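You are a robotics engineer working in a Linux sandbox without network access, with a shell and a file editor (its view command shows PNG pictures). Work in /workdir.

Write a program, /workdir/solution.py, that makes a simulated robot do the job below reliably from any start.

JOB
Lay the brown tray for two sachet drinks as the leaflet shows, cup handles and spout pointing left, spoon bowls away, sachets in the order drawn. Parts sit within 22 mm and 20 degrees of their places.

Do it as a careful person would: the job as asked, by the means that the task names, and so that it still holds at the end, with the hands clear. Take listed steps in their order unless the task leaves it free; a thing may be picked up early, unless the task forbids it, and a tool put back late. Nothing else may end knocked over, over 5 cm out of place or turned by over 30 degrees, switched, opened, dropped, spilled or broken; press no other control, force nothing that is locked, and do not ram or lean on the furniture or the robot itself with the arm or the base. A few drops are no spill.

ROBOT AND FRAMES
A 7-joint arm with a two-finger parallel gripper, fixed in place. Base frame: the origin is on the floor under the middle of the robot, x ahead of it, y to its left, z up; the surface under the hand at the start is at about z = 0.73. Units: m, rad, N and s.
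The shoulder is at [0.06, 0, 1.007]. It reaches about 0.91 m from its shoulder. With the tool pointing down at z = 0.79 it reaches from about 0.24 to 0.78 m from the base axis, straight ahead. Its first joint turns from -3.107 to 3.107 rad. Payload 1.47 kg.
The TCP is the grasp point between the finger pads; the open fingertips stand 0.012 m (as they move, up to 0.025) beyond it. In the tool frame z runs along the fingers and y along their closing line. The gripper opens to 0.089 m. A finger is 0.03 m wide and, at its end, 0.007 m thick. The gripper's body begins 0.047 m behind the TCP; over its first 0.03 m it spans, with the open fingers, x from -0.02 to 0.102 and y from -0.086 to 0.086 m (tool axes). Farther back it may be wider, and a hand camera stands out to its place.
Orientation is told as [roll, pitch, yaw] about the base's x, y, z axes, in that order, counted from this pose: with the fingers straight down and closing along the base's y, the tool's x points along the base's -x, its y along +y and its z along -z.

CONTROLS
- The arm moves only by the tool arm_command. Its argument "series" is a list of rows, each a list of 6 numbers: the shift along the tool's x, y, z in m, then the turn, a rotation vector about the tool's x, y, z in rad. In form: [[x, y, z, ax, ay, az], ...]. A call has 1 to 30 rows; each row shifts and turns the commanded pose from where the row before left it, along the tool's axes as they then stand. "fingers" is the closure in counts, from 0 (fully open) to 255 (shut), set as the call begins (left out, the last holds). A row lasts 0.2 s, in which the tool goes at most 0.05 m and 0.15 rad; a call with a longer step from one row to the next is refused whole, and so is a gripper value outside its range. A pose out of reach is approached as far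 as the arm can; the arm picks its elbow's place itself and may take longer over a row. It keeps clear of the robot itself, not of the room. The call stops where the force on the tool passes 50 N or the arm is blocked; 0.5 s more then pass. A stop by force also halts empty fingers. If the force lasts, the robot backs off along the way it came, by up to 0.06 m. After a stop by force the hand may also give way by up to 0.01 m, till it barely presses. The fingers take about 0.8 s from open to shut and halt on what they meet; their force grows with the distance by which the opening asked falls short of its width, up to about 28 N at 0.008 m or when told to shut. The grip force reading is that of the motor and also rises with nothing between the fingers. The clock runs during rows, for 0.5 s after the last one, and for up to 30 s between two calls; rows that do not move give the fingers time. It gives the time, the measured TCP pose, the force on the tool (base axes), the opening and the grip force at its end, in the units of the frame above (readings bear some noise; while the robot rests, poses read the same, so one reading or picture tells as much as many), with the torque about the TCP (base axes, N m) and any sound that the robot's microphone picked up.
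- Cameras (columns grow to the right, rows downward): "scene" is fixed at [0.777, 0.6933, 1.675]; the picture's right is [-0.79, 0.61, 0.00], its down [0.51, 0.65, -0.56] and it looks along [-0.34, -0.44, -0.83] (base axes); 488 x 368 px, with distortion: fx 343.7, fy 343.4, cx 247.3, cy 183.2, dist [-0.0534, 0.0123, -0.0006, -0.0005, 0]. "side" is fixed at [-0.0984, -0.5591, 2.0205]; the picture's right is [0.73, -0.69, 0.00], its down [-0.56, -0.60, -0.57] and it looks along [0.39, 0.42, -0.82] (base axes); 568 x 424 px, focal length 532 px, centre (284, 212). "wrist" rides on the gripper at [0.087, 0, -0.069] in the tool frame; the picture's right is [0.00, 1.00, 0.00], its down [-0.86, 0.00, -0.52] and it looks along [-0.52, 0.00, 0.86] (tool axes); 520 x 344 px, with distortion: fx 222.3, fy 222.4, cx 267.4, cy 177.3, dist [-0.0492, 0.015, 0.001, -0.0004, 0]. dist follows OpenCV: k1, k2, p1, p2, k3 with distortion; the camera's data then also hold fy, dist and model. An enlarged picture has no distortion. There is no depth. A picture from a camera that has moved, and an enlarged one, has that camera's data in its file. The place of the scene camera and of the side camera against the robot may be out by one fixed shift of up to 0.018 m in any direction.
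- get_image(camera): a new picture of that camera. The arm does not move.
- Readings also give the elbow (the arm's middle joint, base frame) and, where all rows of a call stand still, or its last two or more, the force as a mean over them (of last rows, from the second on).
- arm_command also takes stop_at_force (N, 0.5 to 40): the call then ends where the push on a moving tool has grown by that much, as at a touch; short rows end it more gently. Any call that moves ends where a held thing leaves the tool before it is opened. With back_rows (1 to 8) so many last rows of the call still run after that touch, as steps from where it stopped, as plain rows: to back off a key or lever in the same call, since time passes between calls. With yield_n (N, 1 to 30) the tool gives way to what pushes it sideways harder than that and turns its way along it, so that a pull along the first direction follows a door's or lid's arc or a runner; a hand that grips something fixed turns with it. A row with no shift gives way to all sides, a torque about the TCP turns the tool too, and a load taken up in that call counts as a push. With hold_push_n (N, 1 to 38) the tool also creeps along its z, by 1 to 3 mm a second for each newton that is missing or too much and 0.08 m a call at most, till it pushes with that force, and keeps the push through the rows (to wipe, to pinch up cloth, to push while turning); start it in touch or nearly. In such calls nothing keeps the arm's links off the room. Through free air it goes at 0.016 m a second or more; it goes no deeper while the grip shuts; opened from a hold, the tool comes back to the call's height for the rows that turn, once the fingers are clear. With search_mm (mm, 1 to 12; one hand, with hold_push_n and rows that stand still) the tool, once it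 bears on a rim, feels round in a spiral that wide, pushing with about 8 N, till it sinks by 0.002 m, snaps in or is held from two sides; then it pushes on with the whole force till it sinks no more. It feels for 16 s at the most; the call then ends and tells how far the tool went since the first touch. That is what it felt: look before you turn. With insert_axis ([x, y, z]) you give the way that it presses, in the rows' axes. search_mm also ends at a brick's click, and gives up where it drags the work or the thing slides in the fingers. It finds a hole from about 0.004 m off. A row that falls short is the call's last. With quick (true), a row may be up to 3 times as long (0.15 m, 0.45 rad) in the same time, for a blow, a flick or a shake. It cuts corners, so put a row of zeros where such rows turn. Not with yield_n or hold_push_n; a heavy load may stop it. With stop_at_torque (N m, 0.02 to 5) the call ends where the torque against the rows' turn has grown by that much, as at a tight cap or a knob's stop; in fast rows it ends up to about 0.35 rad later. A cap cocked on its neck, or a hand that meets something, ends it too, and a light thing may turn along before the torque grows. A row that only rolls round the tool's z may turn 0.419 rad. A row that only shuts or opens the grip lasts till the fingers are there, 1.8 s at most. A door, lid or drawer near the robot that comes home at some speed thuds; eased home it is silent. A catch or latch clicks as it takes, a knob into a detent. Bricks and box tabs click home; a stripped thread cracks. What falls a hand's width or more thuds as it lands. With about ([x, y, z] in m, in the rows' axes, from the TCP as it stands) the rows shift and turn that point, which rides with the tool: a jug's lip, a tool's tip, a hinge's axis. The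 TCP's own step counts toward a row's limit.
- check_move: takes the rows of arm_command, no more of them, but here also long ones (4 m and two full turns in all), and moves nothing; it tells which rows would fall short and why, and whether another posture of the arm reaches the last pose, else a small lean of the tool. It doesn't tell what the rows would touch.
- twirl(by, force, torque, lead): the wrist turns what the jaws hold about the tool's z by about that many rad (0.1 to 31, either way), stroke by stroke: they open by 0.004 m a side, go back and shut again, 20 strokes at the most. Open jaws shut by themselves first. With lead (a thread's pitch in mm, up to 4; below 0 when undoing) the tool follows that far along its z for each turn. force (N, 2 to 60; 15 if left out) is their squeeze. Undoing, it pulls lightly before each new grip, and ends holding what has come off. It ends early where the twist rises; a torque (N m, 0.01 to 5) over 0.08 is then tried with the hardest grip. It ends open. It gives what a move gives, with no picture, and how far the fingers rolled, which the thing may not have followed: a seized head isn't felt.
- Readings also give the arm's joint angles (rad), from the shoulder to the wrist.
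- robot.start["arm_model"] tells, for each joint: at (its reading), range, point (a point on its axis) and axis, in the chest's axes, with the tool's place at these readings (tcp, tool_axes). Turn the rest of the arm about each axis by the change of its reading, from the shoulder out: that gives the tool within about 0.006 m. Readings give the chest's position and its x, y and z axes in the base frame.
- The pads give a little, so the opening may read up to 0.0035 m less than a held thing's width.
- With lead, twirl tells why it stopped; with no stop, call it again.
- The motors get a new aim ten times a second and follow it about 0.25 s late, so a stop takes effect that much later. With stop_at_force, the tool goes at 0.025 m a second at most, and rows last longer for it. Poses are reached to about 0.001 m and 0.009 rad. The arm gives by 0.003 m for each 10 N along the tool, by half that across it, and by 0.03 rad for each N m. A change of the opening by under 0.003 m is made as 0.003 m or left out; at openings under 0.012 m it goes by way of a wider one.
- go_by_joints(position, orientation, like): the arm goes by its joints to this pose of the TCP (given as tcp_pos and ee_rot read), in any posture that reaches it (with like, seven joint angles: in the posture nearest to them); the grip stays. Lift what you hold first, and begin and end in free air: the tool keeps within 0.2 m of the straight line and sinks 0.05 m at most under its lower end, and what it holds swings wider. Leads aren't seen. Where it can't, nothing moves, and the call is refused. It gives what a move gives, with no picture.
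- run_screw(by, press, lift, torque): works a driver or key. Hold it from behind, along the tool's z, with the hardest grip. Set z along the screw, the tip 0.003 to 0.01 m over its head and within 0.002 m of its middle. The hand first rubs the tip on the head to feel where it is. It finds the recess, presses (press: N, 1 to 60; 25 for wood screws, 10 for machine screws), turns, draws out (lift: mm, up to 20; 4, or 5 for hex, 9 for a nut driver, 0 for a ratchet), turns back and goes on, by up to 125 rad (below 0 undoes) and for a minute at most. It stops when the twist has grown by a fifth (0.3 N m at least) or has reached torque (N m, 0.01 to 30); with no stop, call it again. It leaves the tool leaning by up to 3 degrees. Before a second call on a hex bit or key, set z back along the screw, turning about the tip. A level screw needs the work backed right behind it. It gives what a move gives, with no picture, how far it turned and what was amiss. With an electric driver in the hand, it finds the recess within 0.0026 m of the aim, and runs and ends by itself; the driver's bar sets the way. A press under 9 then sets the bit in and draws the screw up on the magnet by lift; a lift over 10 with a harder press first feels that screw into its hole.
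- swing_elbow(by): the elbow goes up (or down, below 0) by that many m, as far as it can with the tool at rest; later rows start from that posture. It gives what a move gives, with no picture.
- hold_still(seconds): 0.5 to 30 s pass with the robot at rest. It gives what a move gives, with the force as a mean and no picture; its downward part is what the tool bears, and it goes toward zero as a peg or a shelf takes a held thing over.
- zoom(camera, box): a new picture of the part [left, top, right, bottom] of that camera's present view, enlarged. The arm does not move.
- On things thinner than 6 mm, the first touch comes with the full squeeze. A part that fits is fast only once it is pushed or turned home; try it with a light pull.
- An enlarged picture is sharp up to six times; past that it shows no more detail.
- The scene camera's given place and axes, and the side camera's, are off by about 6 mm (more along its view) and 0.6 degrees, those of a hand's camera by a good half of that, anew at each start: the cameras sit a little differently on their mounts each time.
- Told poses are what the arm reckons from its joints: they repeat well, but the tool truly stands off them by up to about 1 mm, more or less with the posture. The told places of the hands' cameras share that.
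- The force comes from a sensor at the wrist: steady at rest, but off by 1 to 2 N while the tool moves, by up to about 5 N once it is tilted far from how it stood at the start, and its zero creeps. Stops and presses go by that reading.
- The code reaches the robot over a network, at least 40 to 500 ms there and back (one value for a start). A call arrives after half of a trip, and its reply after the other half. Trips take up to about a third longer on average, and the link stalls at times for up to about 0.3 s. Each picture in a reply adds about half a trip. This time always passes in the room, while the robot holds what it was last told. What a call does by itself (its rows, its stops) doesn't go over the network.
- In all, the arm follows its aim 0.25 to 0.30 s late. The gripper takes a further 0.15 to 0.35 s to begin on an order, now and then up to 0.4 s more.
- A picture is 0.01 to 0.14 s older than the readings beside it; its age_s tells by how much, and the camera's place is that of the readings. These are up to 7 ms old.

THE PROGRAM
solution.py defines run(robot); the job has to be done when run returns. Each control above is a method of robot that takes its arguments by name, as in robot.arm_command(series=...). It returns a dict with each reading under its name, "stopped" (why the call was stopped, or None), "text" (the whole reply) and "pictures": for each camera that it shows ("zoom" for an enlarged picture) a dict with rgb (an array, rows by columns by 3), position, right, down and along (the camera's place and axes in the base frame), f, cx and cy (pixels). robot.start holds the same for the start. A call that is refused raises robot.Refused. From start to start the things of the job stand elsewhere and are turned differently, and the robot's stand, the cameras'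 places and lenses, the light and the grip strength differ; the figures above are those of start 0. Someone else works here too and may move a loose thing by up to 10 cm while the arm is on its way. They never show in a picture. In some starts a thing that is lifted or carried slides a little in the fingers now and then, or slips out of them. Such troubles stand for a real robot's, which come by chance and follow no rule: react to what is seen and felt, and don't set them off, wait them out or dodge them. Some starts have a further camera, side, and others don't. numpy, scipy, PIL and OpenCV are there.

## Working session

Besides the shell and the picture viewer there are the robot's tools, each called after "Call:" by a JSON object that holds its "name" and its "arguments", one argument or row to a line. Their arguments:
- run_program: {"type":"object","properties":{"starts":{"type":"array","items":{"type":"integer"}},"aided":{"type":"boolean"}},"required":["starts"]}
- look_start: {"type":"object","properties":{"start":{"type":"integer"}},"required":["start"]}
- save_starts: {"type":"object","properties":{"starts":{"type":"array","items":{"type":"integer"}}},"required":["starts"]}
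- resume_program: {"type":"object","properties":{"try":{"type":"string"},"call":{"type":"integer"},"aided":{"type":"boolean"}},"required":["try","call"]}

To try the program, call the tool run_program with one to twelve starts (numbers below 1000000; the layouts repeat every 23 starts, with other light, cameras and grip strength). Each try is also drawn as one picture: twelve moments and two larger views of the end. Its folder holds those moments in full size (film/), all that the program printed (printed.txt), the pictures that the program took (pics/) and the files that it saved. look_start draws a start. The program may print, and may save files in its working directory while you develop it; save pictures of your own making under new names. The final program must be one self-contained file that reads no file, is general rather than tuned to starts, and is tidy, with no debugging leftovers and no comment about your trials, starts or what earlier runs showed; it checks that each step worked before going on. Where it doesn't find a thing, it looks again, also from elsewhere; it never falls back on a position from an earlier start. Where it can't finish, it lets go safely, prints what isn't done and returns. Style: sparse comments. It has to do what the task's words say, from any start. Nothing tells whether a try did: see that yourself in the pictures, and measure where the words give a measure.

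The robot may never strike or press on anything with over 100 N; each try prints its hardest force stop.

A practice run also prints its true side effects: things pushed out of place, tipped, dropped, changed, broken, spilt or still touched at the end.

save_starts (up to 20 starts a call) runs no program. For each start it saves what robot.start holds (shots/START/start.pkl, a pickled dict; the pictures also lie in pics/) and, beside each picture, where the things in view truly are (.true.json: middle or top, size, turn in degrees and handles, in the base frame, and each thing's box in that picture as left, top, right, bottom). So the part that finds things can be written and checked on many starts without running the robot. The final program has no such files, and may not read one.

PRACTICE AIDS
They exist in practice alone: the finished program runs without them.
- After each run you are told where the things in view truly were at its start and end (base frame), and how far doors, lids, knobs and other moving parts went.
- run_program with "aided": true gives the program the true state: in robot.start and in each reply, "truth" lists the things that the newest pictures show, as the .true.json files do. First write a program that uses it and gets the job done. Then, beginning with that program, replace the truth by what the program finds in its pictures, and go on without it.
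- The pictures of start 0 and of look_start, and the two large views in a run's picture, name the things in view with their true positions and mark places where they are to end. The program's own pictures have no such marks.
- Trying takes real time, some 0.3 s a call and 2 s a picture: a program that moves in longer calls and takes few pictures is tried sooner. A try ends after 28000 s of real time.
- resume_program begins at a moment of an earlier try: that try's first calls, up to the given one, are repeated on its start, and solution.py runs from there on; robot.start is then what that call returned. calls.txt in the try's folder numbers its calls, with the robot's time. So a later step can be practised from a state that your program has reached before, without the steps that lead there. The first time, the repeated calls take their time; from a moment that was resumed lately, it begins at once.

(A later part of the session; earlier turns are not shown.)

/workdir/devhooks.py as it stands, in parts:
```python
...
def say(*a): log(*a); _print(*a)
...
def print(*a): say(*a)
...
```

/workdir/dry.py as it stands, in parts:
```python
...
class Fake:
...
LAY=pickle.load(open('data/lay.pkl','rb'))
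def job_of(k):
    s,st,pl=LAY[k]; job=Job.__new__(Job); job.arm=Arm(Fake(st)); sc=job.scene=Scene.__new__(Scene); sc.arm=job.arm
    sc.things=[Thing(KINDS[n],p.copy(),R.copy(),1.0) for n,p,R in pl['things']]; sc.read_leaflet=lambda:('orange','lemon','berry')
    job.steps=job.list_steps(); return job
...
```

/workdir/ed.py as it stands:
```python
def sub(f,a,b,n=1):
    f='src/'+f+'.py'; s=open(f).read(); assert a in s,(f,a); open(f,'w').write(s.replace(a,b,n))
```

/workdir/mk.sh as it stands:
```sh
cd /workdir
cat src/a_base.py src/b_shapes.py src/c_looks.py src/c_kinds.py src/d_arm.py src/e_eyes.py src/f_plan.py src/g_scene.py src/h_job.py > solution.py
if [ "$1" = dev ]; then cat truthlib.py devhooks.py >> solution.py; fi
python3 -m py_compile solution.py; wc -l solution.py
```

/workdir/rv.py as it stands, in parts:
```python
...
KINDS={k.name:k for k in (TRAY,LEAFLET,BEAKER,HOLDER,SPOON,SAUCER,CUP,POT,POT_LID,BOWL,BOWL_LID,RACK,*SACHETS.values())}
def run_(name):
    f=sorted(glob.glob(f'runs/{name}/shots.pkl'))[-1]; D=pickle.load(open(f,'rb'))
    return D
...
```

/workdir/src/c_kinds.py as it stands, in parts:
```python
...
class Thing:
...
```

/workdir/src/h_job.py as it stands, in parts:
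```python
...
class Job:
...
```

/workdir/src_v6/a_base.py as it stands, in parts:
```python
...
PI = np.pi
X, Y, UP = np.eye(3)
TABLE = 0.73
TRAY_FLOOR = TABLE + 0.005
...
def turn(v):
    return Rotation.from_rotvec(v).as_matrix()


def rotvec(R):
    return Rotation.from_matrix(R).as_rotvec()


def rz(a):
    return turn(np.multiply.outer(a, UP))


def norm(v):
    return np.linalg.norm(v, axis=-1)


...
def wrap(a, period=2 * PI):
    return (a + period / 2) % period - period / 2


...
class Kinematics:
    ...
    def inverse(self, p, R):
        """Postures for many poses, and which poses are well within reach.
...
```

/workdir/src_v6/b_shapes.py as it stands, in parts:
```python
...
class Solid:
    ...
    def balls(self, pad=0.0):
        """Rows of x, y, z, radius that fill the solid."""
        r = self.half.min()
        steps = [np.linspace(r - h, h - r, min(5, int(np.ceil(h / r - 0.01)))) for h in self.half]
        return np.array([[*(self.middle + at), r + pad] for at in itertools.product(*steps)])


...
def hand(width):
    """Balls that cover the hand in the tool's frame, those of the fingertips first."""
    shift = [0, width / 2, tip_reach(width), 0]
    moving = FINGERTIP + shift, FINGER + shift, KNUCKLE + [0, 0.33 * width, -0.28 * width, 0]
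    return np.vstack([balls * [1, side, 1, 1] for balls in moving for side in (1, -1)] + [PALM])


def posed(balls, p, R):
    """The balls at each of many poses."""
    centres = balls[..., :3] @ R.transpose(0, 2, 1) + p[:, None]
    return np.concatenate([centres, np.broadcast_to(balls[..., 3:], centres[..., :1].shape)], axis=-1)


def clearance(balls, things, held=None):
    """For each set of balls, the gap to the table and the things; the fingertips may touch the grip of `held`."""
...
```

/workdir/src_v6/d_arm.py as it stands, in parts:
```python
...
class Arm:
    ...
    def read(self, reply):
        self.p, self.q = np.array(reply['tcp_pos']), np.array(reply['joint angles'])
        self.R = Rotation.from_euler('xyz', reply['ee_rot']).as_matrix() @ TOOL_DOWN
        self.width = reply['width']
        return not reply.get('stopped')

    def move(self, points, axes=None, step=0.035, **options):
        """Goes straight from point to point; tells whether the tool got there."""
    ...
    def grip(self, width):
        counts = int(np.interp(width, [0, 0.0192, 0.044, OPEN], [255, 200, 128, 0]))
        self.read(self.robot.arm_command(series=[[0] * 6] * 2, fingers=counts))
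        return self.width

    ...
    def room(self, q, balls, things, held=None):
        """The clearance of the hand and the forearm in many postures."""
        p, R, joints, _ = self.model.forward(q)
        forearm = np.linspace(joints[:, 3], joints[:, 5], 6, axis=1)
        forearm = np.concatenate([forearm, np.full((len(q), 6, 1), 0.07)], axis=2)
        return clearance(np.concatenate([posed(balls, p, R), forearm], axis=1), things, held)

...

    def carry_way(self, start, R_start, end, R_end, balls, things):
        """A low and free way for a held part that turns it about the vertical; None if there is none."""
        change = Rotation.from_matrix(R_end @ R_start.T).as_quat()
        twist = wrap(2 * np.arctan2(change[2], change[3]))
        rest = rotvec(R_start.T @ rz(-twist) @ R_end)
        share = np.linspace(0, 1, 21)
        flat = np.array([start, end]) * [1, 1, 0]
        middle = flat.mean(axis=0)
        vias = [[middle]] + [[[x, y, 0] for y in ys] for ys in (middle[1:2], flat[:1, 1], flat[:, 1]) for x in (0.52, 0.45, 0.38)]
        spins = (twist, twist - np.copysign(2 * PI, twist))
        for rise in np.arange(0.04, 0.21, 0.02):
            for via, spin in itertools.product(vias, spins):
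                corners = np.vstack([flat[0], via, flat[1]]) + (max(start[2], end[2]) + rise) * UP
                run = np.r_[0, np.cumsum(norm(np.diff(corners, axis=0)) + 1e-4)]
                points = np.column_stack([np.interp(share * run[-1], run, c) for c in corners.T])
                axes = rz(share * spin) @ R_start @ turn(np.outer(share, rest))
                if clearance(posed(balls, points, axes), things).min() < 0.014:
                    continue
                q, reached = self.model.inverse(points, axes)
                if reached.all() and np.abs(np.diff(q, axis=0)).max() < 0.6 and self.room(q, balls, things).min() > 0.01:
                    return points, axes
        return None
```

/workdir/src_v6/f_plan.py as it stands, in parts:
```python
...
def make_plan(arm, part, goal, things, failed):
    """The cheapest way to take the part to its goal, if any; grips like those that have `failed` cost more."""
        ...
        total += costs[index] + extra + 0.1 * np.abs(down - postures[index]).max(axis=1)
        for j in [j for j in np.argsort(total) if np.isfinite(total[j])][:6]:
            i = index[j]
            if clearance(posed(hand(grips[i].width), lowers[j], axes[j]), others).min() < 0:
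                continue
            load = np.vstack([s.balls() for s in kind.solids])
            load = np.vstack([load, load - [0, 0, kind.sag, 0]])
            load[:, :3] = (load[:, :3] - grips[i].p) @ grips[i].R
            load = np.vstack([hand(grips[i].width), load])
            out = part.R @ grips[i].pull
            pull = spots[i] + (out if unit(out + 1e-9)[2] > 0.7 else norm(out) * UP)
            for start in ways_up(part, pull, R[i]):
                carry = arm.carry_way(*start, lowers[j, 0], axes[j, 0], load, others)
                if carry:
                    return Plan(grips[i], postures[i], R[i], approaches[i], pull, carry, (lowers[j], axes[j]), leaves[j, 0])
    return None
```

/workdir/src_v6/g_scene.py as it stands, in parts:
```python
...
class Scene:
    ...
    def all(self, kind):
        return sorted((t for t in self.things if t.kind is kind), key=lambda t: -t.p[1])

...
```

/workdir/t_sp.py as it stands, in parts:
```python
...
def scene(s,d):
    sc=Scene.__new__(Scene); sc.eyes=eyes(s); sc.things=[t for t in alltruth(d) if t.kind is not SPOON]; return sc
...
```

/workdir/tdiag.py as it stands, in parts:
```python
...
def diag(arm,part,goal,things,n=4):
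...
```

Call:
{"name": "resume_program", "arguments": {
  "try": "043_start711",
  "call": 352
}}

```text
start 711: the program ran to its end; ended at 1059 s after 189 calls; force stops 0; side effects: none; picture: runs/046_start711/film.png
truly, at the start (base frame, m): serving tray middle [0.47, -0.06, 0.74], turned -90.0 degrees; saucer middle [0.359, 0.271, 0.739], turned -94.0 degrees; cup middle [0.568, 0.248, 0.76], turned -21.0 degrees; spoon middle [0.529, 0.39, 0.809], turned -159.0 degrees; saucer middle [0.362, -0.444, 0.739], turned -93.0 degrees; cup middle [0.529, -0.364, 0.76], turned 25.0 degrees; spoon middle [0.532, 0.411, 0.809], turned 139.0 degrees; sachet rack middle [0.493, -0.581, 0.746], turned 88.0 degrees; orange sachet middle [0.696, -0.375, 0.775], turned -90.0 degrees; lemon sachet middle [0.632, -0.375, 0.775], turned -90.0 degrees; berry sachet middle [0.664, -0.375, 0.775], turned -90.0 degrees; hot water pot middle [0.783, 0.29, 0.776], turned -71.0 degrees; pot lid middle [0.392, 0.45, 0.743], turned -150.0 degrees; sugar bowl middle [0.578, -0.492, 0.757], turned 87.0 degrees; sugar lid middle [0.33, -0.581, 0.743], turned -112.0 degrees; leaflet middle [0.791, -0.054, 0.863], turned -92.0 degrees
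truly, at the end (base frame, m): serving tray middle [0.47, -0.06, 0.74], turned -90.0 degrees; saucer middle [0.412, 0.074, 0.744], turned 177.0 degrees; cup middle [0.416, 0.089, 0.77], turned 89.0 degrees; spoon middle [0.43, -0.236, 0.742], turned 0.0 degrees; saucer middle [0.412, -0.131, 0.744], turned 11.0 degrees; cup middle [0.414, -0.122, 0.77], turned 88.0 degrees; spoon middle [0.426, -0.026, 0.742], turned -1.0 degrees; sachet rack middle [0.548, 0.084, 0.751], turned 180.0 degrees; orange sachet middle [0.549, 0.115, 0.78], turned -1.0 degrees; lemon sachet middle [0.549, 0.086, 0.78], turned 0.0 degrees; berry sachet middle [0.549, 0.053, 0.78], turned 1.0 degrees; hot water pot middle [0.559, -0.108, 0.781], turned -89.0 degrees; pot lid middle [0.56, -0.104, 0.834], turned 136.0 degrees; sugar bowl middle [0.564, -0.229, 0.762], turned 102.0 degrees; sugar lid middle [0.564, -0.228, 0.797], turned -82.0 degrees; spoon pot middle [0.544, 0.403, 0.78], turned -89.0 degrees
truly, parts that move: light switch rocker turns from -7 (shut) to 7 (open) degrees: 7 at the start, 7 to 7 on the way, 7 at the end
The tray is laid.
t 1059 calls 188 pics 64 cpu 27 real 172
```

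```bash
cd /workdir; head -20 runs/046_start711/log.txt | cut -c1-180; python3 mkr.py 043_start711 132
```

```text
   0 #0    plan[0] tilt 0 open 32 cost 0.0 skew 0.0 h 0.86 cpu 0.3
 718 #5    set [ 1.1 -1.   3.9] w 8.1
 725 #11   fit[1] cup 0.74 at [ 414.2 -135.9  740. ] moved [ 2.6 -4.4  0. ] yaw 88 tilt 0  cpu 0.3
 725 #11 LAY sugar lid
 730 #15   fit[3] sugar bowl 0.50 at [ 565.2 -229.6  735. ] moved [0.1 0.4 0. ] yaw 0 tilt 0  cpu 0.1
 737 #19   fit[5] sugar lid 0.69 at [ 331.3 -581.5  730. ] moved [-0.1 -0.2  0. ] yaw 0 tilt 0  cpu 0.2
 737 #19    plan[1] tilt 0 open 36 cost 0.0 skew 0.0 h 0.86 cpu 0.6
 750 #24    shut 14.9
 763 #29    set [-0.1  0.8  0.8] w 14.9
 770 #35   fit[8] sugar lid 0.59 at [ 565.3 -229.4  784. ] moved [0.1 0.2 0. ] yaw 0 tilt 0  cpu 0.1
 770 #35    end sugar lid [0.1 0.2 0. ] yaw -0 tilt 0 True
 770 #35 LAY pot lid
 774 #39   fit[10] pot 0.47 at [ 559.6 -103.5  735. ] moved [0.2 0.2 0. ] yaw 90 tilt 0  cpu 0.4
 780 #43   fit[12] pot lid 0.66 at [391.  449.7 730. ] moved [-0.3  0.1  0. ] yaw 0 tilt 0  cpu 0.1
 780 #43    plan[2] tilt 0 open 36 cost 0.0 skew 0.0 h 0.90 cpu 0.5
 793 #48    shut 14.9
 807 #53    set [-0.1  0.1 -0.2] w 14.9
 814 #59   fit[15] pot lid 0.60 at [ 560.4 -104.1  821. ] moved [ 0.9 -0.5  0. ] yaw 0 tilt 0  cpu 0.1
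 814 #59    end pot lid [ 0.9 -0.5  0. ] yaw 0 tilt 0 True
 814 #59 LAY orange sachet
1340 solution.py
```

Call:
{"name": "resume_program", "arguments": {
  "try": "043_start711",
  "call": 386
}}

```text
start 711: the program ran to its end; ended at 1749 s after 488 calls; force stops 0; side effects: none; picture: runs/047_start711/film.png
truly, at the start (base frame, m): serving tray middle [0.47, -0.06, 0.74], turned -90.0 degrees; saucer middle [0.359, 0.271, 0.739], turned -94.0 degrees; cup middle [0.568, 0.248, 0.76], turned -21.0 degrees; spoon middle [0.529, 0.39, 0.809], turned -159.0 degrees; saucer middle [0.362, -0.444, 0.739], turned -93.0 degrees; cup middle [0.529, -0.364, 0.76], turned 25.0 degrees; spoon middle [0.532, 0.411, 0.809], turned 139.0 degrees; sachet rack middle [0.493, -0.581, 0.746], turned 88.0 degrees; orange sachet middle [0.696, -0.375, 0.775], turned -90.0 degrees; lemon sachet middle [0.632, -0.375, 0.775], turned -90.0 degrees; berry sachet middle [0.664, -0.375, 0.775], turned -90.0 degrees; hot water pot middle [0.783, 0.29, 0.776], turned -71.0 degrees; pot lid middle [0.392, 0.45, 0.743], turned -150.0 degrees; sugar bowl middle [0.578, -0.492, 0.757], turned 87.0 degrees; sugar lid middle [0.33, -0.581, 0.743], turned -112.0 degrees; leaflet middle [0.791, -0.054, 0.863], turned -92.0 degrees
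truly, at the end (base frame, m): serving tray middle [0.47, -0.06, 0.74], turned -90.0 degrees; saucer middle [0.414, 0.086, 0.744], turned -178.0 degrees; cup middle [0.417, 0.101, 0.77], turned 94.0 degrees; spoon middle [0.43, -0.236, 0.742], turned 0.0 degrees; saucer middle [0.417, -0.128, 0.744], turned -37.0 degrees; cup middle [0.42, -0.119, 0.77], turned 89.0 degrees; spoon middle [0.444, 0.018, 0.742], turned -6.0 degrees; sachet rack middle [0.549, 0.085, 0.751], turned 179.0 degrees; orange sachet middle [0.55, 0.115, 0.78], turned -1.0 degrees; lemon sachet middle [0.55, 0.086, 0.78], turned -1.0 degrees; berry sachet middle [0.55, 0.055, 0.78], turned -1.0 degrees; hot water pot middle [0.559, -0.108, 0.781], turned -89.0 degrees; pot lid middle [0.559, -0.104, 0.834], turned 136.0 degrees; sugar bowl middle [0.565, -0.229, 0.762], turned 102.0 degrees; sugar lid middle [0.565, -0.229, 0.797], turned -85.0 degrees; spoon pot middle [0.544, 0.403, 0.78], turned -89.0 degrees
   end right saucer [ 3.6 72.9  0. ] yaw -0 tilt 0 False
right saucer: it has been moved
left spoon: the grip missed
left spoon: no way to move it
left spoon: no way to move it
left spoon: the grip missed
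left spoon: the grip missed
left spoon: the grip missed
left spoon: the grip missed
left spoon: the grip missed
left spoon: the grip missed
left spoon: the grip missed
left spoon: the grip missed
left spoon: the grip missed
Not finished: not laid: left spoon
t 1748 calls 487 pics 166 cpu 98 real 473
```

```bash
cd /workdir; grep -n -E "LAY|spoon|saucer|shut|stopped|plan" runs/047_start711/log.txt | cut -c1-150 | sed -n '1,32p;88,125p'
```

```text
1:   0 #0 LAY right saucer
3: 786 #8   fit[3] saucer 0.69 at [416.7 -59.6 735. ] moved [0.5 0.2 0. ] yaw 0 tilt 0  cpu 0.2
5: 791 #12    plan[0] tilt 0 open 32 cost 0.0 skew 0.0 h 0.91 cpu 0.5
6: 802 #16    shut 8.7
9: 833 #28    end right saucer [ 3.6 72.9  0. ] yaw -0 tilt 0 False
10: 833 #28 LAY right saucer
12: 850 #36   fit[11] saucer 0.90 at [412.9 -66.3 735. ] moved [-3.8 -6.7  0. ] yaw 0 tilt 0  cpu 0.2
13: 850 #36    plan[1] tilt 43 open 16 cost 0.6 skew 0.0 h 0.91 cpu 1.5
14: 870 #42 right saucer: it has been moved
15: 870 #42 LAY right saucer
17: 880 #50   fit[16] saucer 0.89 at [412.6 -66.5 735. ] moved [-0.3 -0.3  0. ] yaw 0 tilt 0  cpu 0.2
18: 880 #50    plan[2] tilt 43 open 16 cost 0.6 skew 0.0 h 0.87 cpu 1.1
19: 898 #55    shut 8.7
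21: 928 #69   fit[18] saucer 0.95 at [ 417.3 -128.3  735. ] moved [4.2 4.3 0. ] yaw 0 tilt 0  cpu 0.2
22: 928 #69    end right saucer [4.2 4.3 0. ] yaw -0 tilt 0 True
23: 928 #69 LAY right cup
24: 935 #73   fit[20] saucer 0.95 at [ 417.4 -128.2  735. ] moved [0.  0.1 0. ] yaw 0 tilt 0  cpu 0.2
26: 941 #77    plan[3] tilt 0 open 32 cost 0.0 skew 0.0 h 0.92 cpu 0.6
27: 959 #82    shut 8.4
31: 990 #94 LAY sugar lid
34:1001 #102    plan[4] tilt 0 open 36 cost 0.0 skew 0.0 h 0.86 cpu 0.4
35:1015 #107    shut 14.9
36:1026 #111       stopped stopped in row 5: the force on the tool changed by as much as was asked; the commanded pos w 14.9
40:1035 #118 LAY pot lid
43:1046 #126    plan[5] tilt 0 open 36 cost 0.0 skew 0.0 h 0.90 cpu 0.5
44:1059 #131    shut 14.9
48:1079 #142 LAY orange sachet
51:1092 #150    plan[6] tilt 12 open 22 cost 0.2 skew 0.0 h 0.92 cpu 4.1
52:1109 #154    shut 6.5
56:1135 #165 LAY lemon sachet
59:1148 #173    plan[7] tilt 0 open 15 cost 1.0 skew 0.0 h 0.90 cpu 0.3
60:1159 #177    shut 6.5
145:1576 #387    shut 0.0
146:1581 #389 left spoon: the grip missed
147:1581 #389 LAY left spoon
149:1591 #397   fit[129] spoon 0.42 at [502.6  13.3 744. ] moved [-0.3 -0.2 -0.7] yaw 171 tilt 12  cpu 1.9
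150:1591 #397    no plan [484.7 -25.2 745. ] cpu 0.1
151:1591 #397    plan[25] tilt 28 open 21 cost 8.2 skew 0.0 h 0.87 cpu 0.4
152:1605 #401    shut 0.0
153:1611 #403 left spoon: the grip missed
154:1611 #403 LAY left spoon
156:1622 #411   fit[133] spoon 0.42 at [502.8  13.2 744.5] moved [ 0.2 -0.1  0.4] yaw 170 tilt 13  cpu 1.9
157:1622 #411    no plan [484.7 -25.2 745. ] cpu 0.1
158:1622 #411    plan[27] tilt 29 open 21 cost 8.2 skew 0.0 h 0.89 cpu 0.8
159:1640 #415    shut 0.0
160:1645 #417 left spoon: the grip missed
161:1645 #417 LAY left spoon
163:1655 #425   fit[137] spoon 0.42 at [502.7  13.5 745.1] moved [-0.1  0.4  0.6] yaw 170 tilt 13  cpu 1.9
164:1655 #425    no plan [484.7 -25.2 745. ] cpu 0.1
165:1655 #425    plan[29] tilt 29 open 21 cost 8.2 skew 0.0 h 0.87 cpu 0.4
166:1669 #429    shut 0.0
167:1675 #431 left spoon: the grip missed
169:1685 #439   fit[141] spoon 0.76 at [ 489.  -236.2  745.1] moved [-0.5 -0.2  0.9] yaw -0 tilt 10  cpu 0.2
170:1691 #443   fit[143] saucer 0.76 at [414.   85.8 735. ] moved [2.4 4.4 0. ] yaw 0 tilt 0  cpu 0.2
171:1696 #447   fit[145] saucer 0.81 at [ 417.5 -128.2  735. ] moved [ 0.5 -0.8  0. ] yaw 0 tilt 0  cpu 0.2
182:1748 #487 Not finished: not laid: left spoon
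```

```bash
cd /workdir; cat rplan.py; sed -n 152,166p runs/043_start703/calls.txt; cat > t2.py <<'E'
exec(open('dry.py').read().split("def lay_states")[0])
D=run_('043_start703'); 
for n in (1,2,3):
    pl=D['plans'][n]; arm=Arm(Fake(D['start'])); arm.q=pl['q']
    things=[Thing(KINDS[k],p,R) for k,p,R in pl['things']]; part=things[pl['me']]; goal=Thing(part.kind,*pl['goal'])
    if n==1: p=make_plan(arm,part,goal,things,[]); g=p.grip
    elif n==2: p=make_plan(arm,part,goal,things,[]); g2=p.grip
    else: p=make_plan(arm,part,goal,things,[g,g2])
    gr=p.grip; end=(np.array([-0.145,0,0])-gr.p)@gr.R
    print(n,'cost',gr.cost,'skew',gr.skew,'carry end',p.carry[0][-1].round(3),'lower0',p.lower[0][0].round(3),'lower-1',p.lower[0][-1].round(3))
    print('   handle end at carry end',(p.carry[0][-1]+p.carry[1][-1]@end).round(3),'at lower0',(p.lower[0][0]+p.lower[1][0]@end).round(3), 'tool z',p.lower[1][0][:,2].round(2))
E
OMP_NUM_THREADS=1 python3 t2.py; grep -h -A4 "LAY left spoon" runs/*_start{13,404,611,634}/log.txt runs/04[01]*/log.txt 2>/dev/null| grep -c plan;  grep -h "skew" runs/0[34]*/log.txt | grep -v "skew 0.0\|skew 0 " | wc -l
```

```text
exec(open('tplan.py').read().split("if __name__=='__main__':\n  for k")[0])
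for a in sys.argv[1:]:
    name,call=a.split(':'); D=run_(name); pl=[p for p in D['plans'] if p['call']==int(call)][0]
    job=Job.__new__(Job); sc=job.scene=Scene.__new__(Scene); job.arm=sc.arm=Arm(Fake(ST)); job.arm.q=pl['q']; sc.read_leaflet=lambda:('orange','lemon','berry')
    sc.things=[Thing(KINDS[n],p,R,1.0) for n,p,R in pl['things']]; th=sc.things[pl['me']]; th.fallen=True
    step=[s for s in job.list_steps() if s.part is th][0]; job.spots=[p+0.005*UP*(n=='tray') for n,p,R in D['plans'][0]['things'] if n in('tray','saucer','cup')]
    t0=time.time(); out=[]
    for rnd in range(4):
        try: p,goal=job.route(step,[])
        except Trouble: out.append('NO WAY'); break
        final=norm(goal.p-job.goal(step).p)<1e-6
        out.append(('final ' if final else 'flat ' if goal.fallen else 'slot ')+desc(p)+' |')
        if final: break
        th.p,th.R,th.fallen=goal.p,goal.R,goal.fallen
    print(a,th.kind.name,*out,'cpu %.0f'%(time.time()-t0),flush=True)
152 239.9 s arm_command
153 242.5 s go_by_joints
154 246.3 s arm_command
155 247.9 s arm_command
156 250.4 s arm_command
157 255.0 s arm_command
158 259.8 s arm_command
159 261.5 s arm_command
160 266.9 s arm_command
161 272.1 s arm_command
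162 276.3 s arm_command
163 280.3 s arm_command
164 281.7 s arm_command
165 283.8 s arm_command
166 286.5 s go_by_joints
1 cost 4.049862177193763 skew -0.15 carry end [0.41 0.07 0.99] lower0 [0.41 0.07 0.88] lower-1 [0.49 0.08 0.76]
   handle end at carry end [0.34 0.06 0.85] at lower0 [0.34 0.06 0.74] tool z [-0.74 -0.   -0.67]
2 cost 4.049862177193763 skew -0.15 carry end [0.41 0.07 1.  ] lower0 [0.41 0.07 0.88] lower-1 [0.49 0.08 0.76]
   handle end at carry end [0.34 0.06 0.86] at lower0 [0.34 0.06 0.74] tool z [-0.74 -0.   -0.67]
3 cost 6.126263401595464 skew -0.28 carry end [0.47 0.07 0.99] lower0 [0.47 0.07 0.83] lower-1 [0.49 0.08 0.76]
   handle end at carry end [0.34 0.04 0.9 ] at lower0 [0.34 0.04 0.74] tool z [-0.74 -0.   -0.67]
28
12
```

```bash
cd /workdir; cat > solution.py <<'E'
import numpy as np
from scipy.spatial.transform import Rotation
np.set_printoptions(precision=3, suppress=True)
def run(robot):
    r = robot.start
    print(r['tcp_pos'], r['ee_rot'], r['wrist_force'], np.array(r['joint angles']))
    g = robot.get_image(camera='scene')
    print([(t['name'], t.get('centre'), t.get('tilt')) for t in g.get('truth', []) if t['name'] == 'spoon'])
    R = Rotation.from_euler('xyz', r['ee_rot']).as_matrix() @ np.diag([-1., 1, -1])
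    row = np.r_[np.array([0, 0, -0.005]) @ R, 0, 0, 0].tolist()
    for i in range(5):
        r = robot.arm_command(series=[row] * 3, stop_at_force=5)
        print(r['tcp_pos'], r['wrist_force'], np.array(r['joint angles']), r['stopped'])
    robot.get_image(camera='scene')
E
```

```text
(no output)
```

Call:
{"name": "resume_program", "arguments": {
  "try": "043_start703",
  "call": 158,
  "aided": true
}}

```text
start 703: the program ran to its end; ended at 266 s after 7 calls; force stops 0; side effects: dt spoon1 is still touched; picture: runs/048_start703/film.png
truly, at the start (base frame, m): serving tray middle [0.47, 0.04, 0.74], turned -90.0 degrees; saucer middle [0.363, 0.377, 0.739], turned -84.0 degrees; cup middle [0.544, 0.387, 0.76], turned 6.0 degrees; spoon middle [0.534, 0.506, 0.809], turned -171.0 degrees; saucer middle [0.357, -0.298, 0.739], turned -96.0 degrees; cup middle [0.529, -0.264, 0.76], turned 25.0 degrees; spoon middle [0.54, 0.526, 0.809], turned 127.0 degrees; sachet rack middle [0.562, -0.483, 0.746], turned -37.0 degrees; orange sachet middle [0.696, -0.275, 0.775], turned -90.0 degrees; lemon sachet middle [0.632, -0.275, 0.775], turned -90.0 degrees; berry sachet middle [0.664, -0.275, 0.775], turned -90.0 degrees; hot water pot middle [0.695, 0.386, 0.776], turned -102.0 degrees; pot lid middle [0.377, 0.529, 0.744], turned -36.0 degrees; sugar bowl middle [0.673, -0.432, 0.757], turned 63.0 degrees; sugar lid middle [0.333, -0.468, 0.743], turned 73.0 degrees; spoon pot middle [0.55, 0.512, 0.78], turned -105.0 degrees
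truly, at the end (base frame, m): serving tray middle [0.47, 0.04, 0.74], turned -90.0 degrees; saucer middle [0.363, 0.377, 0.739], turned -84.0 degrees; cup middle [0.544, 0.387, 0.76], turned 6.0 degrees; spoon middle [0.427, -0.133, 0.742], turned -4.0 degrees; saucer middle [0.357, -0.298, 0.739], turned -96.0 degrees; cup middle [0.529, -0.264, 0.76], turned 25.0 degrees; spoon middle [0.379, 0.067, 0.809], turned 14.0 degrees; sachet rack middle [0.562, -0.483, 0.746], turned -37.0 degrees; orange sachet middle [0.696, -0.275, 0.775], turned -90.0 degrees; lemon sachet middle [0.632, -0.275, 0.775], turned -90.0 degrees; berry sachet middle [0.664, -0.275, 0.775], turned -90.0 degrees; hot water pot middle [0.695, 0.386, 0.776], turned -102.0 degrees; pot lid middle [0.377, 0.529, 0.744], turned -36.0 degrees; sugar bowl middle [0.673, -0.432, 0.757], turned 63.0 degrees; sugar lid middle [0.333, -0.468, 0.743], turned 73.0 degrees; leaflet middle [0.787, 0.027, 0.863], turned -88.0 degrees
truly, parts that move: light switch rocker turns from -7 (shut) to 7 (open) degrees: 7 at the start, 7 to 7 on the way, 7 at the end
[0.4135, 0.0753, 0.8939] [-0.002, 0.836, 0.0] [2.1, 2.0, -1.9] [ 0.138  0.421  0.     1.775  0.101  1.775 -3.028]
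[('spoon', [0.427, -0.133, 0.742], 7), ('spoon', [0.386, 0.068, 0.824], 64)]
[0.4137, 0.0756, 0.8855] [1.9, 2.1, -2.2] [ 0.136  0.431  0.003  1.784  0.101  1.756 -3.028] stopped in row 3: the force on the tool changed by as much as was asked; the commanded pose now lies on the row's line, as far along as the tool got
[0.4139, 0.0748, 0.8742] [2.8, 2.2, -1.3] [ 0.133  0.449  0.005  1.794  0.099  1.728 -3.032] stopped in row 3: the force on the tool changed by as much as was asked; the commanded pose now lies on the row's line, as far along as the tool got
[0.4146, 0.0752, 0.8734] [2.5, 2.0, -2.1] [ 0.131  0.45   0.009  1.792  0.098  1.726 -3.03 ] stopped in row 2: the force on the tool changed by as much as was asked; the commanded pose now lies on the row's line, as far along as the tool got
[0.4139, 0.0753, 0.8738] [2.7, 2.2, -0.8] [ 0.129  0.449  0.01   1.794  0.098  1.726 -3.032] stopped in row 2: the force on the tool changed by as much as was asked; the commanded pose now lies on the row's line, as far along as the tool got
[0.4147, 0.0757, 0.873] [3.3, 1.6, -0.9] [ 0.129  0.452  0.014  1.791  0.096  1.726 -3.03 ] stopped in row 2: the force on the tool changed by as much as was asked; the commanded pose now lies on the row's line, as far along as the tool got
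```

```bash
cd /workdir; sh mk.sh dev; grep -A8 "LAY pot$" runs/021_start305/log.txt | head -14 | cut -c1-170; cat runs/021_start305/printed.txt | head -5;  grep -B3 -A6 "sugar bowl: it slipped" runs/040_start619/log.txt | cut -c1-150; cat > t3.py <<'E'
exec(open('dry.py').read().split("if __name__")[0])
import collections
C=collections.defaultdict(list)
for k in sorted(LAY)[::2]:
    job=job_of(k)
    for step in job.steps:
        goal=job.goal(step); part=step.part; p=make_plan(job.arm,part,goal,job.scene.things,[]); job.arm.q=p.posture
        pts,axes=p.carry; others=[t for t in job.scene.things if t is not part]
        load=np.vstack([s.balls() for s in part.kind.solids]); load[:,:3]=(load[:,:3]-p.grip.p)@p.grip.R
        b=posed(load,pts,axes); low=(b[...,2]-b[...,3]).min(axis=1); b[...,2]-=(low-TRAY_FLOOR-0.003)[:,None]
        bad=clearance(b,others)<0; L=norm(np.diff(pts,axis=0)).sum()
        C[step.name].append((L,bad.mean()*L,bad.mean(),low.mean()-TABLE))
        part.p,part.R=goal.p,goal.R
for k,v in C.items(): print('%-14s'%k,'length %.2f uneven %.2f share %.2f height %.3f'%tuple(np.mean(v,axis=0)))
E
OMP_NUM_THREADS=1 python3 t3.py
```

```text
1340 solution.py
 452 #259 LAY pot
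 458 #263   fit[98] tray 0.54 at [420.5  95.3 730. ] moved [-0.5 -1.8  0. ] yaw -0 tilt 0  cpu 0.2
 462 #267   fit[100] pot 0.56 at [698.6 490.9 730. ] moved [0.1 0.1 0. ] yaw 39 tilt 0  cpu 0.4
 462 #267    plan[6] tilt 22 open 89 cost 0.4 skew 0.0 h 0.88 cpu 0.3
 472 #272    shut 69.4
 476 #274       stopped stopped in row 8: the held thing left the tool; the commanded pose is now the measured one w 18.3
 480 #276 pot: it slipped out of the fingers
 480 #276 LAY pot
 484 #280   fit[103] tray 0.54 at [420.4  95.8 730. ] moved [-0.6 -1.4  0. ] yaw 0 tilt 0  cpu 0.2
 488 #284   fit[105] pot 0.10 at [578.8 356.4 730. ] moved [46.4 -4.5  0. ] yaw 89 tilt 0  cpu 0.9
 492 #288   fit[107] pot 0.12 at [577.2 357.  730. ] moved [44.9 -3.9  0. ] yaw 25 tilt 0  cpu 0.5
 492 #288 SWEEP 0.1 pot
 510 #302   fit[114] pot 0.06 at [335.7 564.4 730. ] moved [ 0.2 -2.8  0. ] yaw -91 tilt 0  cpu 0.6
 516 #306   fit[116] pot 0.11 at [ 676.  -333.9  730. ] moved [10.8  0.2  0. ] yaw -67 tilt 0  cpu 0.5
rack: it slipped out of the fingers
pot: it slipped out of the fingers
  fit[105] pot 0.10 at [578.8 356.4 730. ] moved [46.4 -4.5  0. ] yaw 89 tilt 0  cpu 0.9
  fit[107] pot 0.12 at [577.2 357.  730. ] moved [44.9 -3.9  0. ] yaw 25 tilt 0  cpu 0.5
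SWEEP 0.1 pot
 528 #272    plan[6] tilt 12 open 76 cost 0.2 skew 0.0 h 0.83 cpu 0.4
 542 #277    shut 57.2
 546 #279       stopped stopped in row 8: the held thing left the tool; the commanded pose is now the measured one w 0.0
 550 #281 sugar bowl: it slipped in the fingers
 550 #281 LAY sugar bowl
 554 #285   fit[103] tray 0.75 at [471.7 -59.5 730. ] moved [ 0.8 -0.1  0. ] yaw 0 tilt 0  cpu 0.2
 559 #289   fit[105] sugar bowl 0.42 at [ 417.9 -492.5  730. ] moved [ 37.3 -40.8   0. ] yaw 0 tilt 0  cpu 3.3
 567 #293   fit[107] sugar bowl 0.49 at [ 418.1 -492.5  730. ] moved [0.2 0.  0. ] yaw 0 tilt 0  cpu 3.3
 567 #293    plan[7] tilt 0 open 76 cost 0.0 skew 0.0 h 0.83 cpu 0.5
 582 #298    shut 58.0
right spoon    length 0.60 uneven 0.14 share 0.23 height 0.173
left spoon     length 0.54 uneven 0.22 share 0.40 height 0.126
left saucer    length 0.32 uneven 0.28 share 0.86 height 0.085
right saucer   length 0.34 uneven 0.29 share 0.85 height 0.095
sugar bowl     length 0.59 uneven 0.30 share 0.52 height 0.062
pot            length 0.47 uneven 0.16 share 0.35 height 0.057
rack           length 0.82 uneven 0.58 share 0.71 height 0.077
left cup       length 0.16 uneven 0.11 share 0.72 height 0.070
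right cup      length 0.27 uneven 0.20 share 0.75 height 0.070
sugar lid      length 0.38 uneven 0.11 share 0.29 height 0.094
pot lid        length 0.60 uneven 0.34 share 0.57 height 0.131
orange sachet  length 0.61 uneven 0.50 share 0.82 height 0.106
lemon sachet   length 0.58 uneven 0.46 share 0.79 height 0.086
berry sachet   length 0.69 uneven 0.52 share 0.77 height 0.086
```

```bash
cd /workdir; sed -n 268,278p runs/021_start305/calls.txt; cat > t2.py <<'E'
exec(open('dry.py').read().split("def lay_states")[0])
D=run_('021_start305'); pl=D['plans'][6]; arm=Arm(Fake(D['start'])); arm.q=pl['q']
things=[Thing(KINDS[k],p,R) for k,p,R in pl['things']]; part=things[pl['me']]; goal=Thing(part.kind,*pl['goal'])
p=make_plan(arm,part,goal,things,[]); print(p.grip.cost,p.approach[-1],p.R[:,2],p.carry[0][::4].round(3)); print([(t.kind.name,t.p.round(2).tolist()) for t in things if t.p[1]>0.1])
E
OMP_NUM_THREADS=1 python3 t2.py; python3 - <<'E'
import re
s=open('/workdir/solution.py').read()
open('/workdir/dev_048.py','w').write(s)
E
python3 mkr.py 021_start305 100 6 >/dev/null; cat >> solution.py <<'E'
STEP = 0.035
def bring(self, part, plan, goal):
    arm = self.arm; points, axes = plan.carry
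    say('at', arm.p * 1e3, 'plan', plan.approach[-1] * 1e3, arm.R[:, 2], plan.R[:, 2], 'h', points[0, 2])
    def show(tag):
        g = self.robot.get_image(camera='scene'); say(tag, arm.p * 1e3, 'w %.1f' % (arm.width * 1e3), [(np.array(t['centre']) * 1e3, t.get('tilt')) for t in g.get('truth', []) if t['name'] == 'hot water pot' and 'centre' in t])
    arm.move([plan.pull, points[0]], [plan.R, axes[0]], step=0.015)
    arm.move(points[1:], axes[1:], step=STEP); show('carried')
    raise SystemExit
Job.bring = bring
_run2 = run
def run(robot):
    try: _run2(robot)
    except SystemExit: pass
E
```

```text
268 464.4 s arm_command
269 465.9 s go_by_joints
270 469.7 s arm_command
271 469.8 s zoom
272 472.3 s arm_command
273 474.0 s arm_command
274 476.4 s arm_command
275 478.7 s arm_command
276 480.1 s arm_command
277 482.4 s go_by_joints
278 482.5 s zoom
0.3839724354387525 [0.7  0.49 0.81] [ 0.29  0.24 -0.93] [[0.7  0.49 0.89]
 [0.63 0.41 0.89]
 [0.57 0.33 0.89]
 [0.52 0.25 0.89]
 [0.51 0.15 0.89]
 [0.51 0.05 0.89]]
[('leaflet', [0.61, 0.12, 0.73]), ('cup', [0.47, 0.4, 0.73]), ('saucer', [0.36, 0.24, 0.74]), ('pot lid', [0.31, 0.57, 0.73]), ('pot', [0.7, 0.49, 0.73]), ('rack', [0.51, 0.24, 0.74]), ('spoon beaker', [0.5, 0.53, 0.73]), ('spoon', [0.43, 0.13, 0.75])]
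```

Call:
{"name": "resume_program", "arguments": {
  "try": "021_start305",
  "call": 272,
  "aided": true
}}

```text
start 305: the program ran to its end; ended at 477 s after 4 calls; force stops 0; side effects: none; picture: runs/049_start305/film.png
truly, at the start (base frame, m): serving tray middle [0.42, 0.09, 0.74], turned -90.0 degrees; saucer middle [0.311, 0.425, 0.739], turned -95.0 degrees; cup middle [0.479, 0.395, 0.76], turned -25.0 degrees; spoon middle [0.489, 0.516, 0.809], turned -157.0 degrees; saucer middle [0.304, -0.235, 0.739], turned -99.0 degrees; cup middle [0.479, -0.214, 0.76], turned 25.0 degrees; spoon middle [0.492, 0.537, 0.809], turned 140.0 degrees; sachet rack middle [0.456, -0.369, 0.746], turned 14.0 degrees; orange sachet middle [0.646, -0.225, 0.775], turned -90.0 degrees; lemon sachet middle [0.582, -0.225, 0.775], turned -90.0 degrees; berry sachet middle [0.614, -0.225, 0.775], turned -90.0 degrees; hot water pot middle [0.696, 0.487, 0.776], turned -141.0 degrees; pot lid middle [0.309, 0.569, 0.744], turned -130.0 degrees; sugar bowl middle [0.688, -0.329, 0.757], turned 142.0 degrees; sugar lid middle [0.293, -0.415, 0.743], turned 128.0 degrees; spoon pot middle [0.505, 0.526, 0.78], turned -92.0 degrees
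truly, at the end (base frame, m): serving tray middle [0.42, 0.09, 0.74], turned -90.0 degrees; saucer middle [0.359, 0.237, 0.744], turned 101.0 degrees; cup middle [0.479, 0.395, 0.76], turned -25.0 degrees; spoon middle [0.381, -0.079, 0.742], turned -3.0 degrees; saucer middle [0.359, 0.023, 0.744], turned -53.0 degrees; cup middle [0.479, -0.214, 0.76], turned 25.0 degrees; spoon middle [0.376, 0.13, 0.742], turned 1.0 degrees; sachet rack middle [0.507, 0.242, 0.751], turned -180.0 degrees; orange sachet middle [0.646, -0.225, 0.775], turned -90.0 degrees; lemon sachet middle [0.582, -0.225, 0.775], turned -90.0 degrees; berry sachet middle [0.614, -0.225, 0.775], turned -90.0 degrees; hot water pot middle [0.627, 0.393, 0.776], turned -143.0 degrees; pot lid middle [0.309, 0.569, 0.744], turned -130.0 degrees; sugar bowl middle [0.688, -0.329, 0.757], turned 142.0 degrees; sugar lid middle [0.293, -0.415, 0.743], turned 128.0 degrees; spoon pot middle [0.504, 0.528, 0.78], turned -89.0 degrees
truly, parts that move: light switch rocker turns from -7 (shut) to 7 (open) degrees: 7 at the start, 7 to 7 on the way, 7 at the end
at [697.6 490.7 814.8] plan [697.5 490.  815. ] [ 0.3  0.2 -0.9] [ 0.3  0.2 -0.9] h 0.8849865567766888
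carried [576.9 341.3 886.3] w 33.1 [(array([627., 393., 776.]), 0)]
t 477 calls 3 pics 0 cpu 1 real 3
```

```bash
cd /workdir; rm -rf src_v7; cp -r src src_v7; python3 - <<'E'
from ed import sub
s=open('src/d_arm.py').read(); old=s[s.index('    def carry_way'):]
new='''    def carry_way(self, start, R_start, end, R_end, hand_balls, load, things):
        """A low and free way for a held part, over open ground if it can be; None if there is none."""
        change = Rotation.from_matrix(R_end @ R_start.T).as_quat()
        twist = wrap(2 * np.arctan2(change[2], change[3]))
        rest = rotvec(R_start.T @ rz(-twist) @ R_end)
        share, balls, ways = np.linspace(0, 1, 21), np.vstack([hand_balls, load]), []
        (x0, y0), (x1, y1) = start[:2], end[:2]
        lanes = itertools.product(((x0 + x1) / 2, x0, x1, 0.52, 0.45, 0.38), ([(y0 + y1) / 2], [y0], [y0, y1]))
        for (x, ys), spin in itertools.product(lanes, (twist, twist - np.copysign(2 * PI, twist))):
            corners = np.array([(x0, y0, 0), *((x, y, 0) for y in ys), (x1, y1, 0)]) + max(start[2], end[2]) * UP
            run = np.r_[0, np.cumsum(norm(np.diff(corners, axis=0)) + 1e-4)]
            points = np.column_stack([np.interp(share * run[-1], run, c) for c in corners.T])
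            axes = rz(share * spin) @ R_start @ turn(np.outer(share, rest))
            below = posed(load, points, axes)
            below[..., 2] = TRAY_FLOOR + 0.003 + below[..., 3]
            ways.append((run[-1] * (0.5 + np.mean(clearance(below, things) < 0)) + 0.02 * abs(spin), points, axes))
        for rise, (_, points, axes) in itertools.product(np.arange(0.04, 0.21, 0.02), sorted(ways, key=lambda way: way[0])):
            points = points + rise * UP
            if clearance(posed(balls, points, axes), things).min() < 0.014:
                continue
            q, reached = self.model.inverse(points, axes)
            if reached.all() and np.abs(np.diff(q, axis=0)).max() < 0.6 and self.room(q, balls, things).min() > 0.01:
                return points, axes
        return None
'''
sub('d_arm', old, new)
sub('f_plan', "            load = np.vstack([hand(grips[i].width), load])\n", "")
sub('f_plan', "axes[j, 0], load, others)", "axes[j, 0], hand(grips[i].width), load, others)")
E
sed -i 's/^for k in sorted(LAY)\[::2\]:/t0=time.time()\nfor k in sorted(LAY)[::2]:/' t3.py; echo "print(time.time()-t0)" >> t3.py; head -5 vt.py | cut -c1-200; OMP_NUM_THREADS=1 python3 t3.py
```

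```text
import sys,os,time,glob
from sh import *
for f in ('a_base','b_shapes','c_looks','c_kinds','d_arm','e_eyes','f_plan','g_scene'): exec(open(f'src/{f}.py').read())
exec(open('truthlib.py').read())
np.set_printoptions(precision=2,suppress=True,linewidth=190)
right spoon    length 0.61 uneven 0.13 share 0.22 height 0.173
left spoon     length 0.55 uneven 0.17 share 0.30 height 0.126
left saucer    length 0.33 uneven 0.27 share 0.84 height 0.085
right saucer   length 0.34 uneven 0.29 share 0.86 height 0.087
sugar bowl     length 0.59 uneven 0.30 share 0.50 height 0.062
pot            length 0.47 uneven 0.14 share 0.30 height 0.055
rack           length 0.82 uneven 0.58 share 0.71 height 0.077
left cup       length 0.17 uneven 0.11 share 0.65 height 0.070
right cup      length 0.25 uneven 0.19 share 0.77 height 0.070
sugar lid      length 0.37 uneven 0.10 share 0.27 height 0.094
pot lid        length 0.62 uneven 0.31 share 0.50 height 0.131
orange sachet  length 0.58 uneven 0.48 share 0.82 height 0.101
lemon sachet   length 0.56 uneven 0.46 share 0.83 height 0.086
berry sachet   length 0.60 uneven 0.44 share 0.73 height 0.086
110.55702590942383
```

```bash
cd /workdir; rm -rf src; cp -r src_v7 src; sh mk.sh dev
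```

```text
1340 solution.py
```

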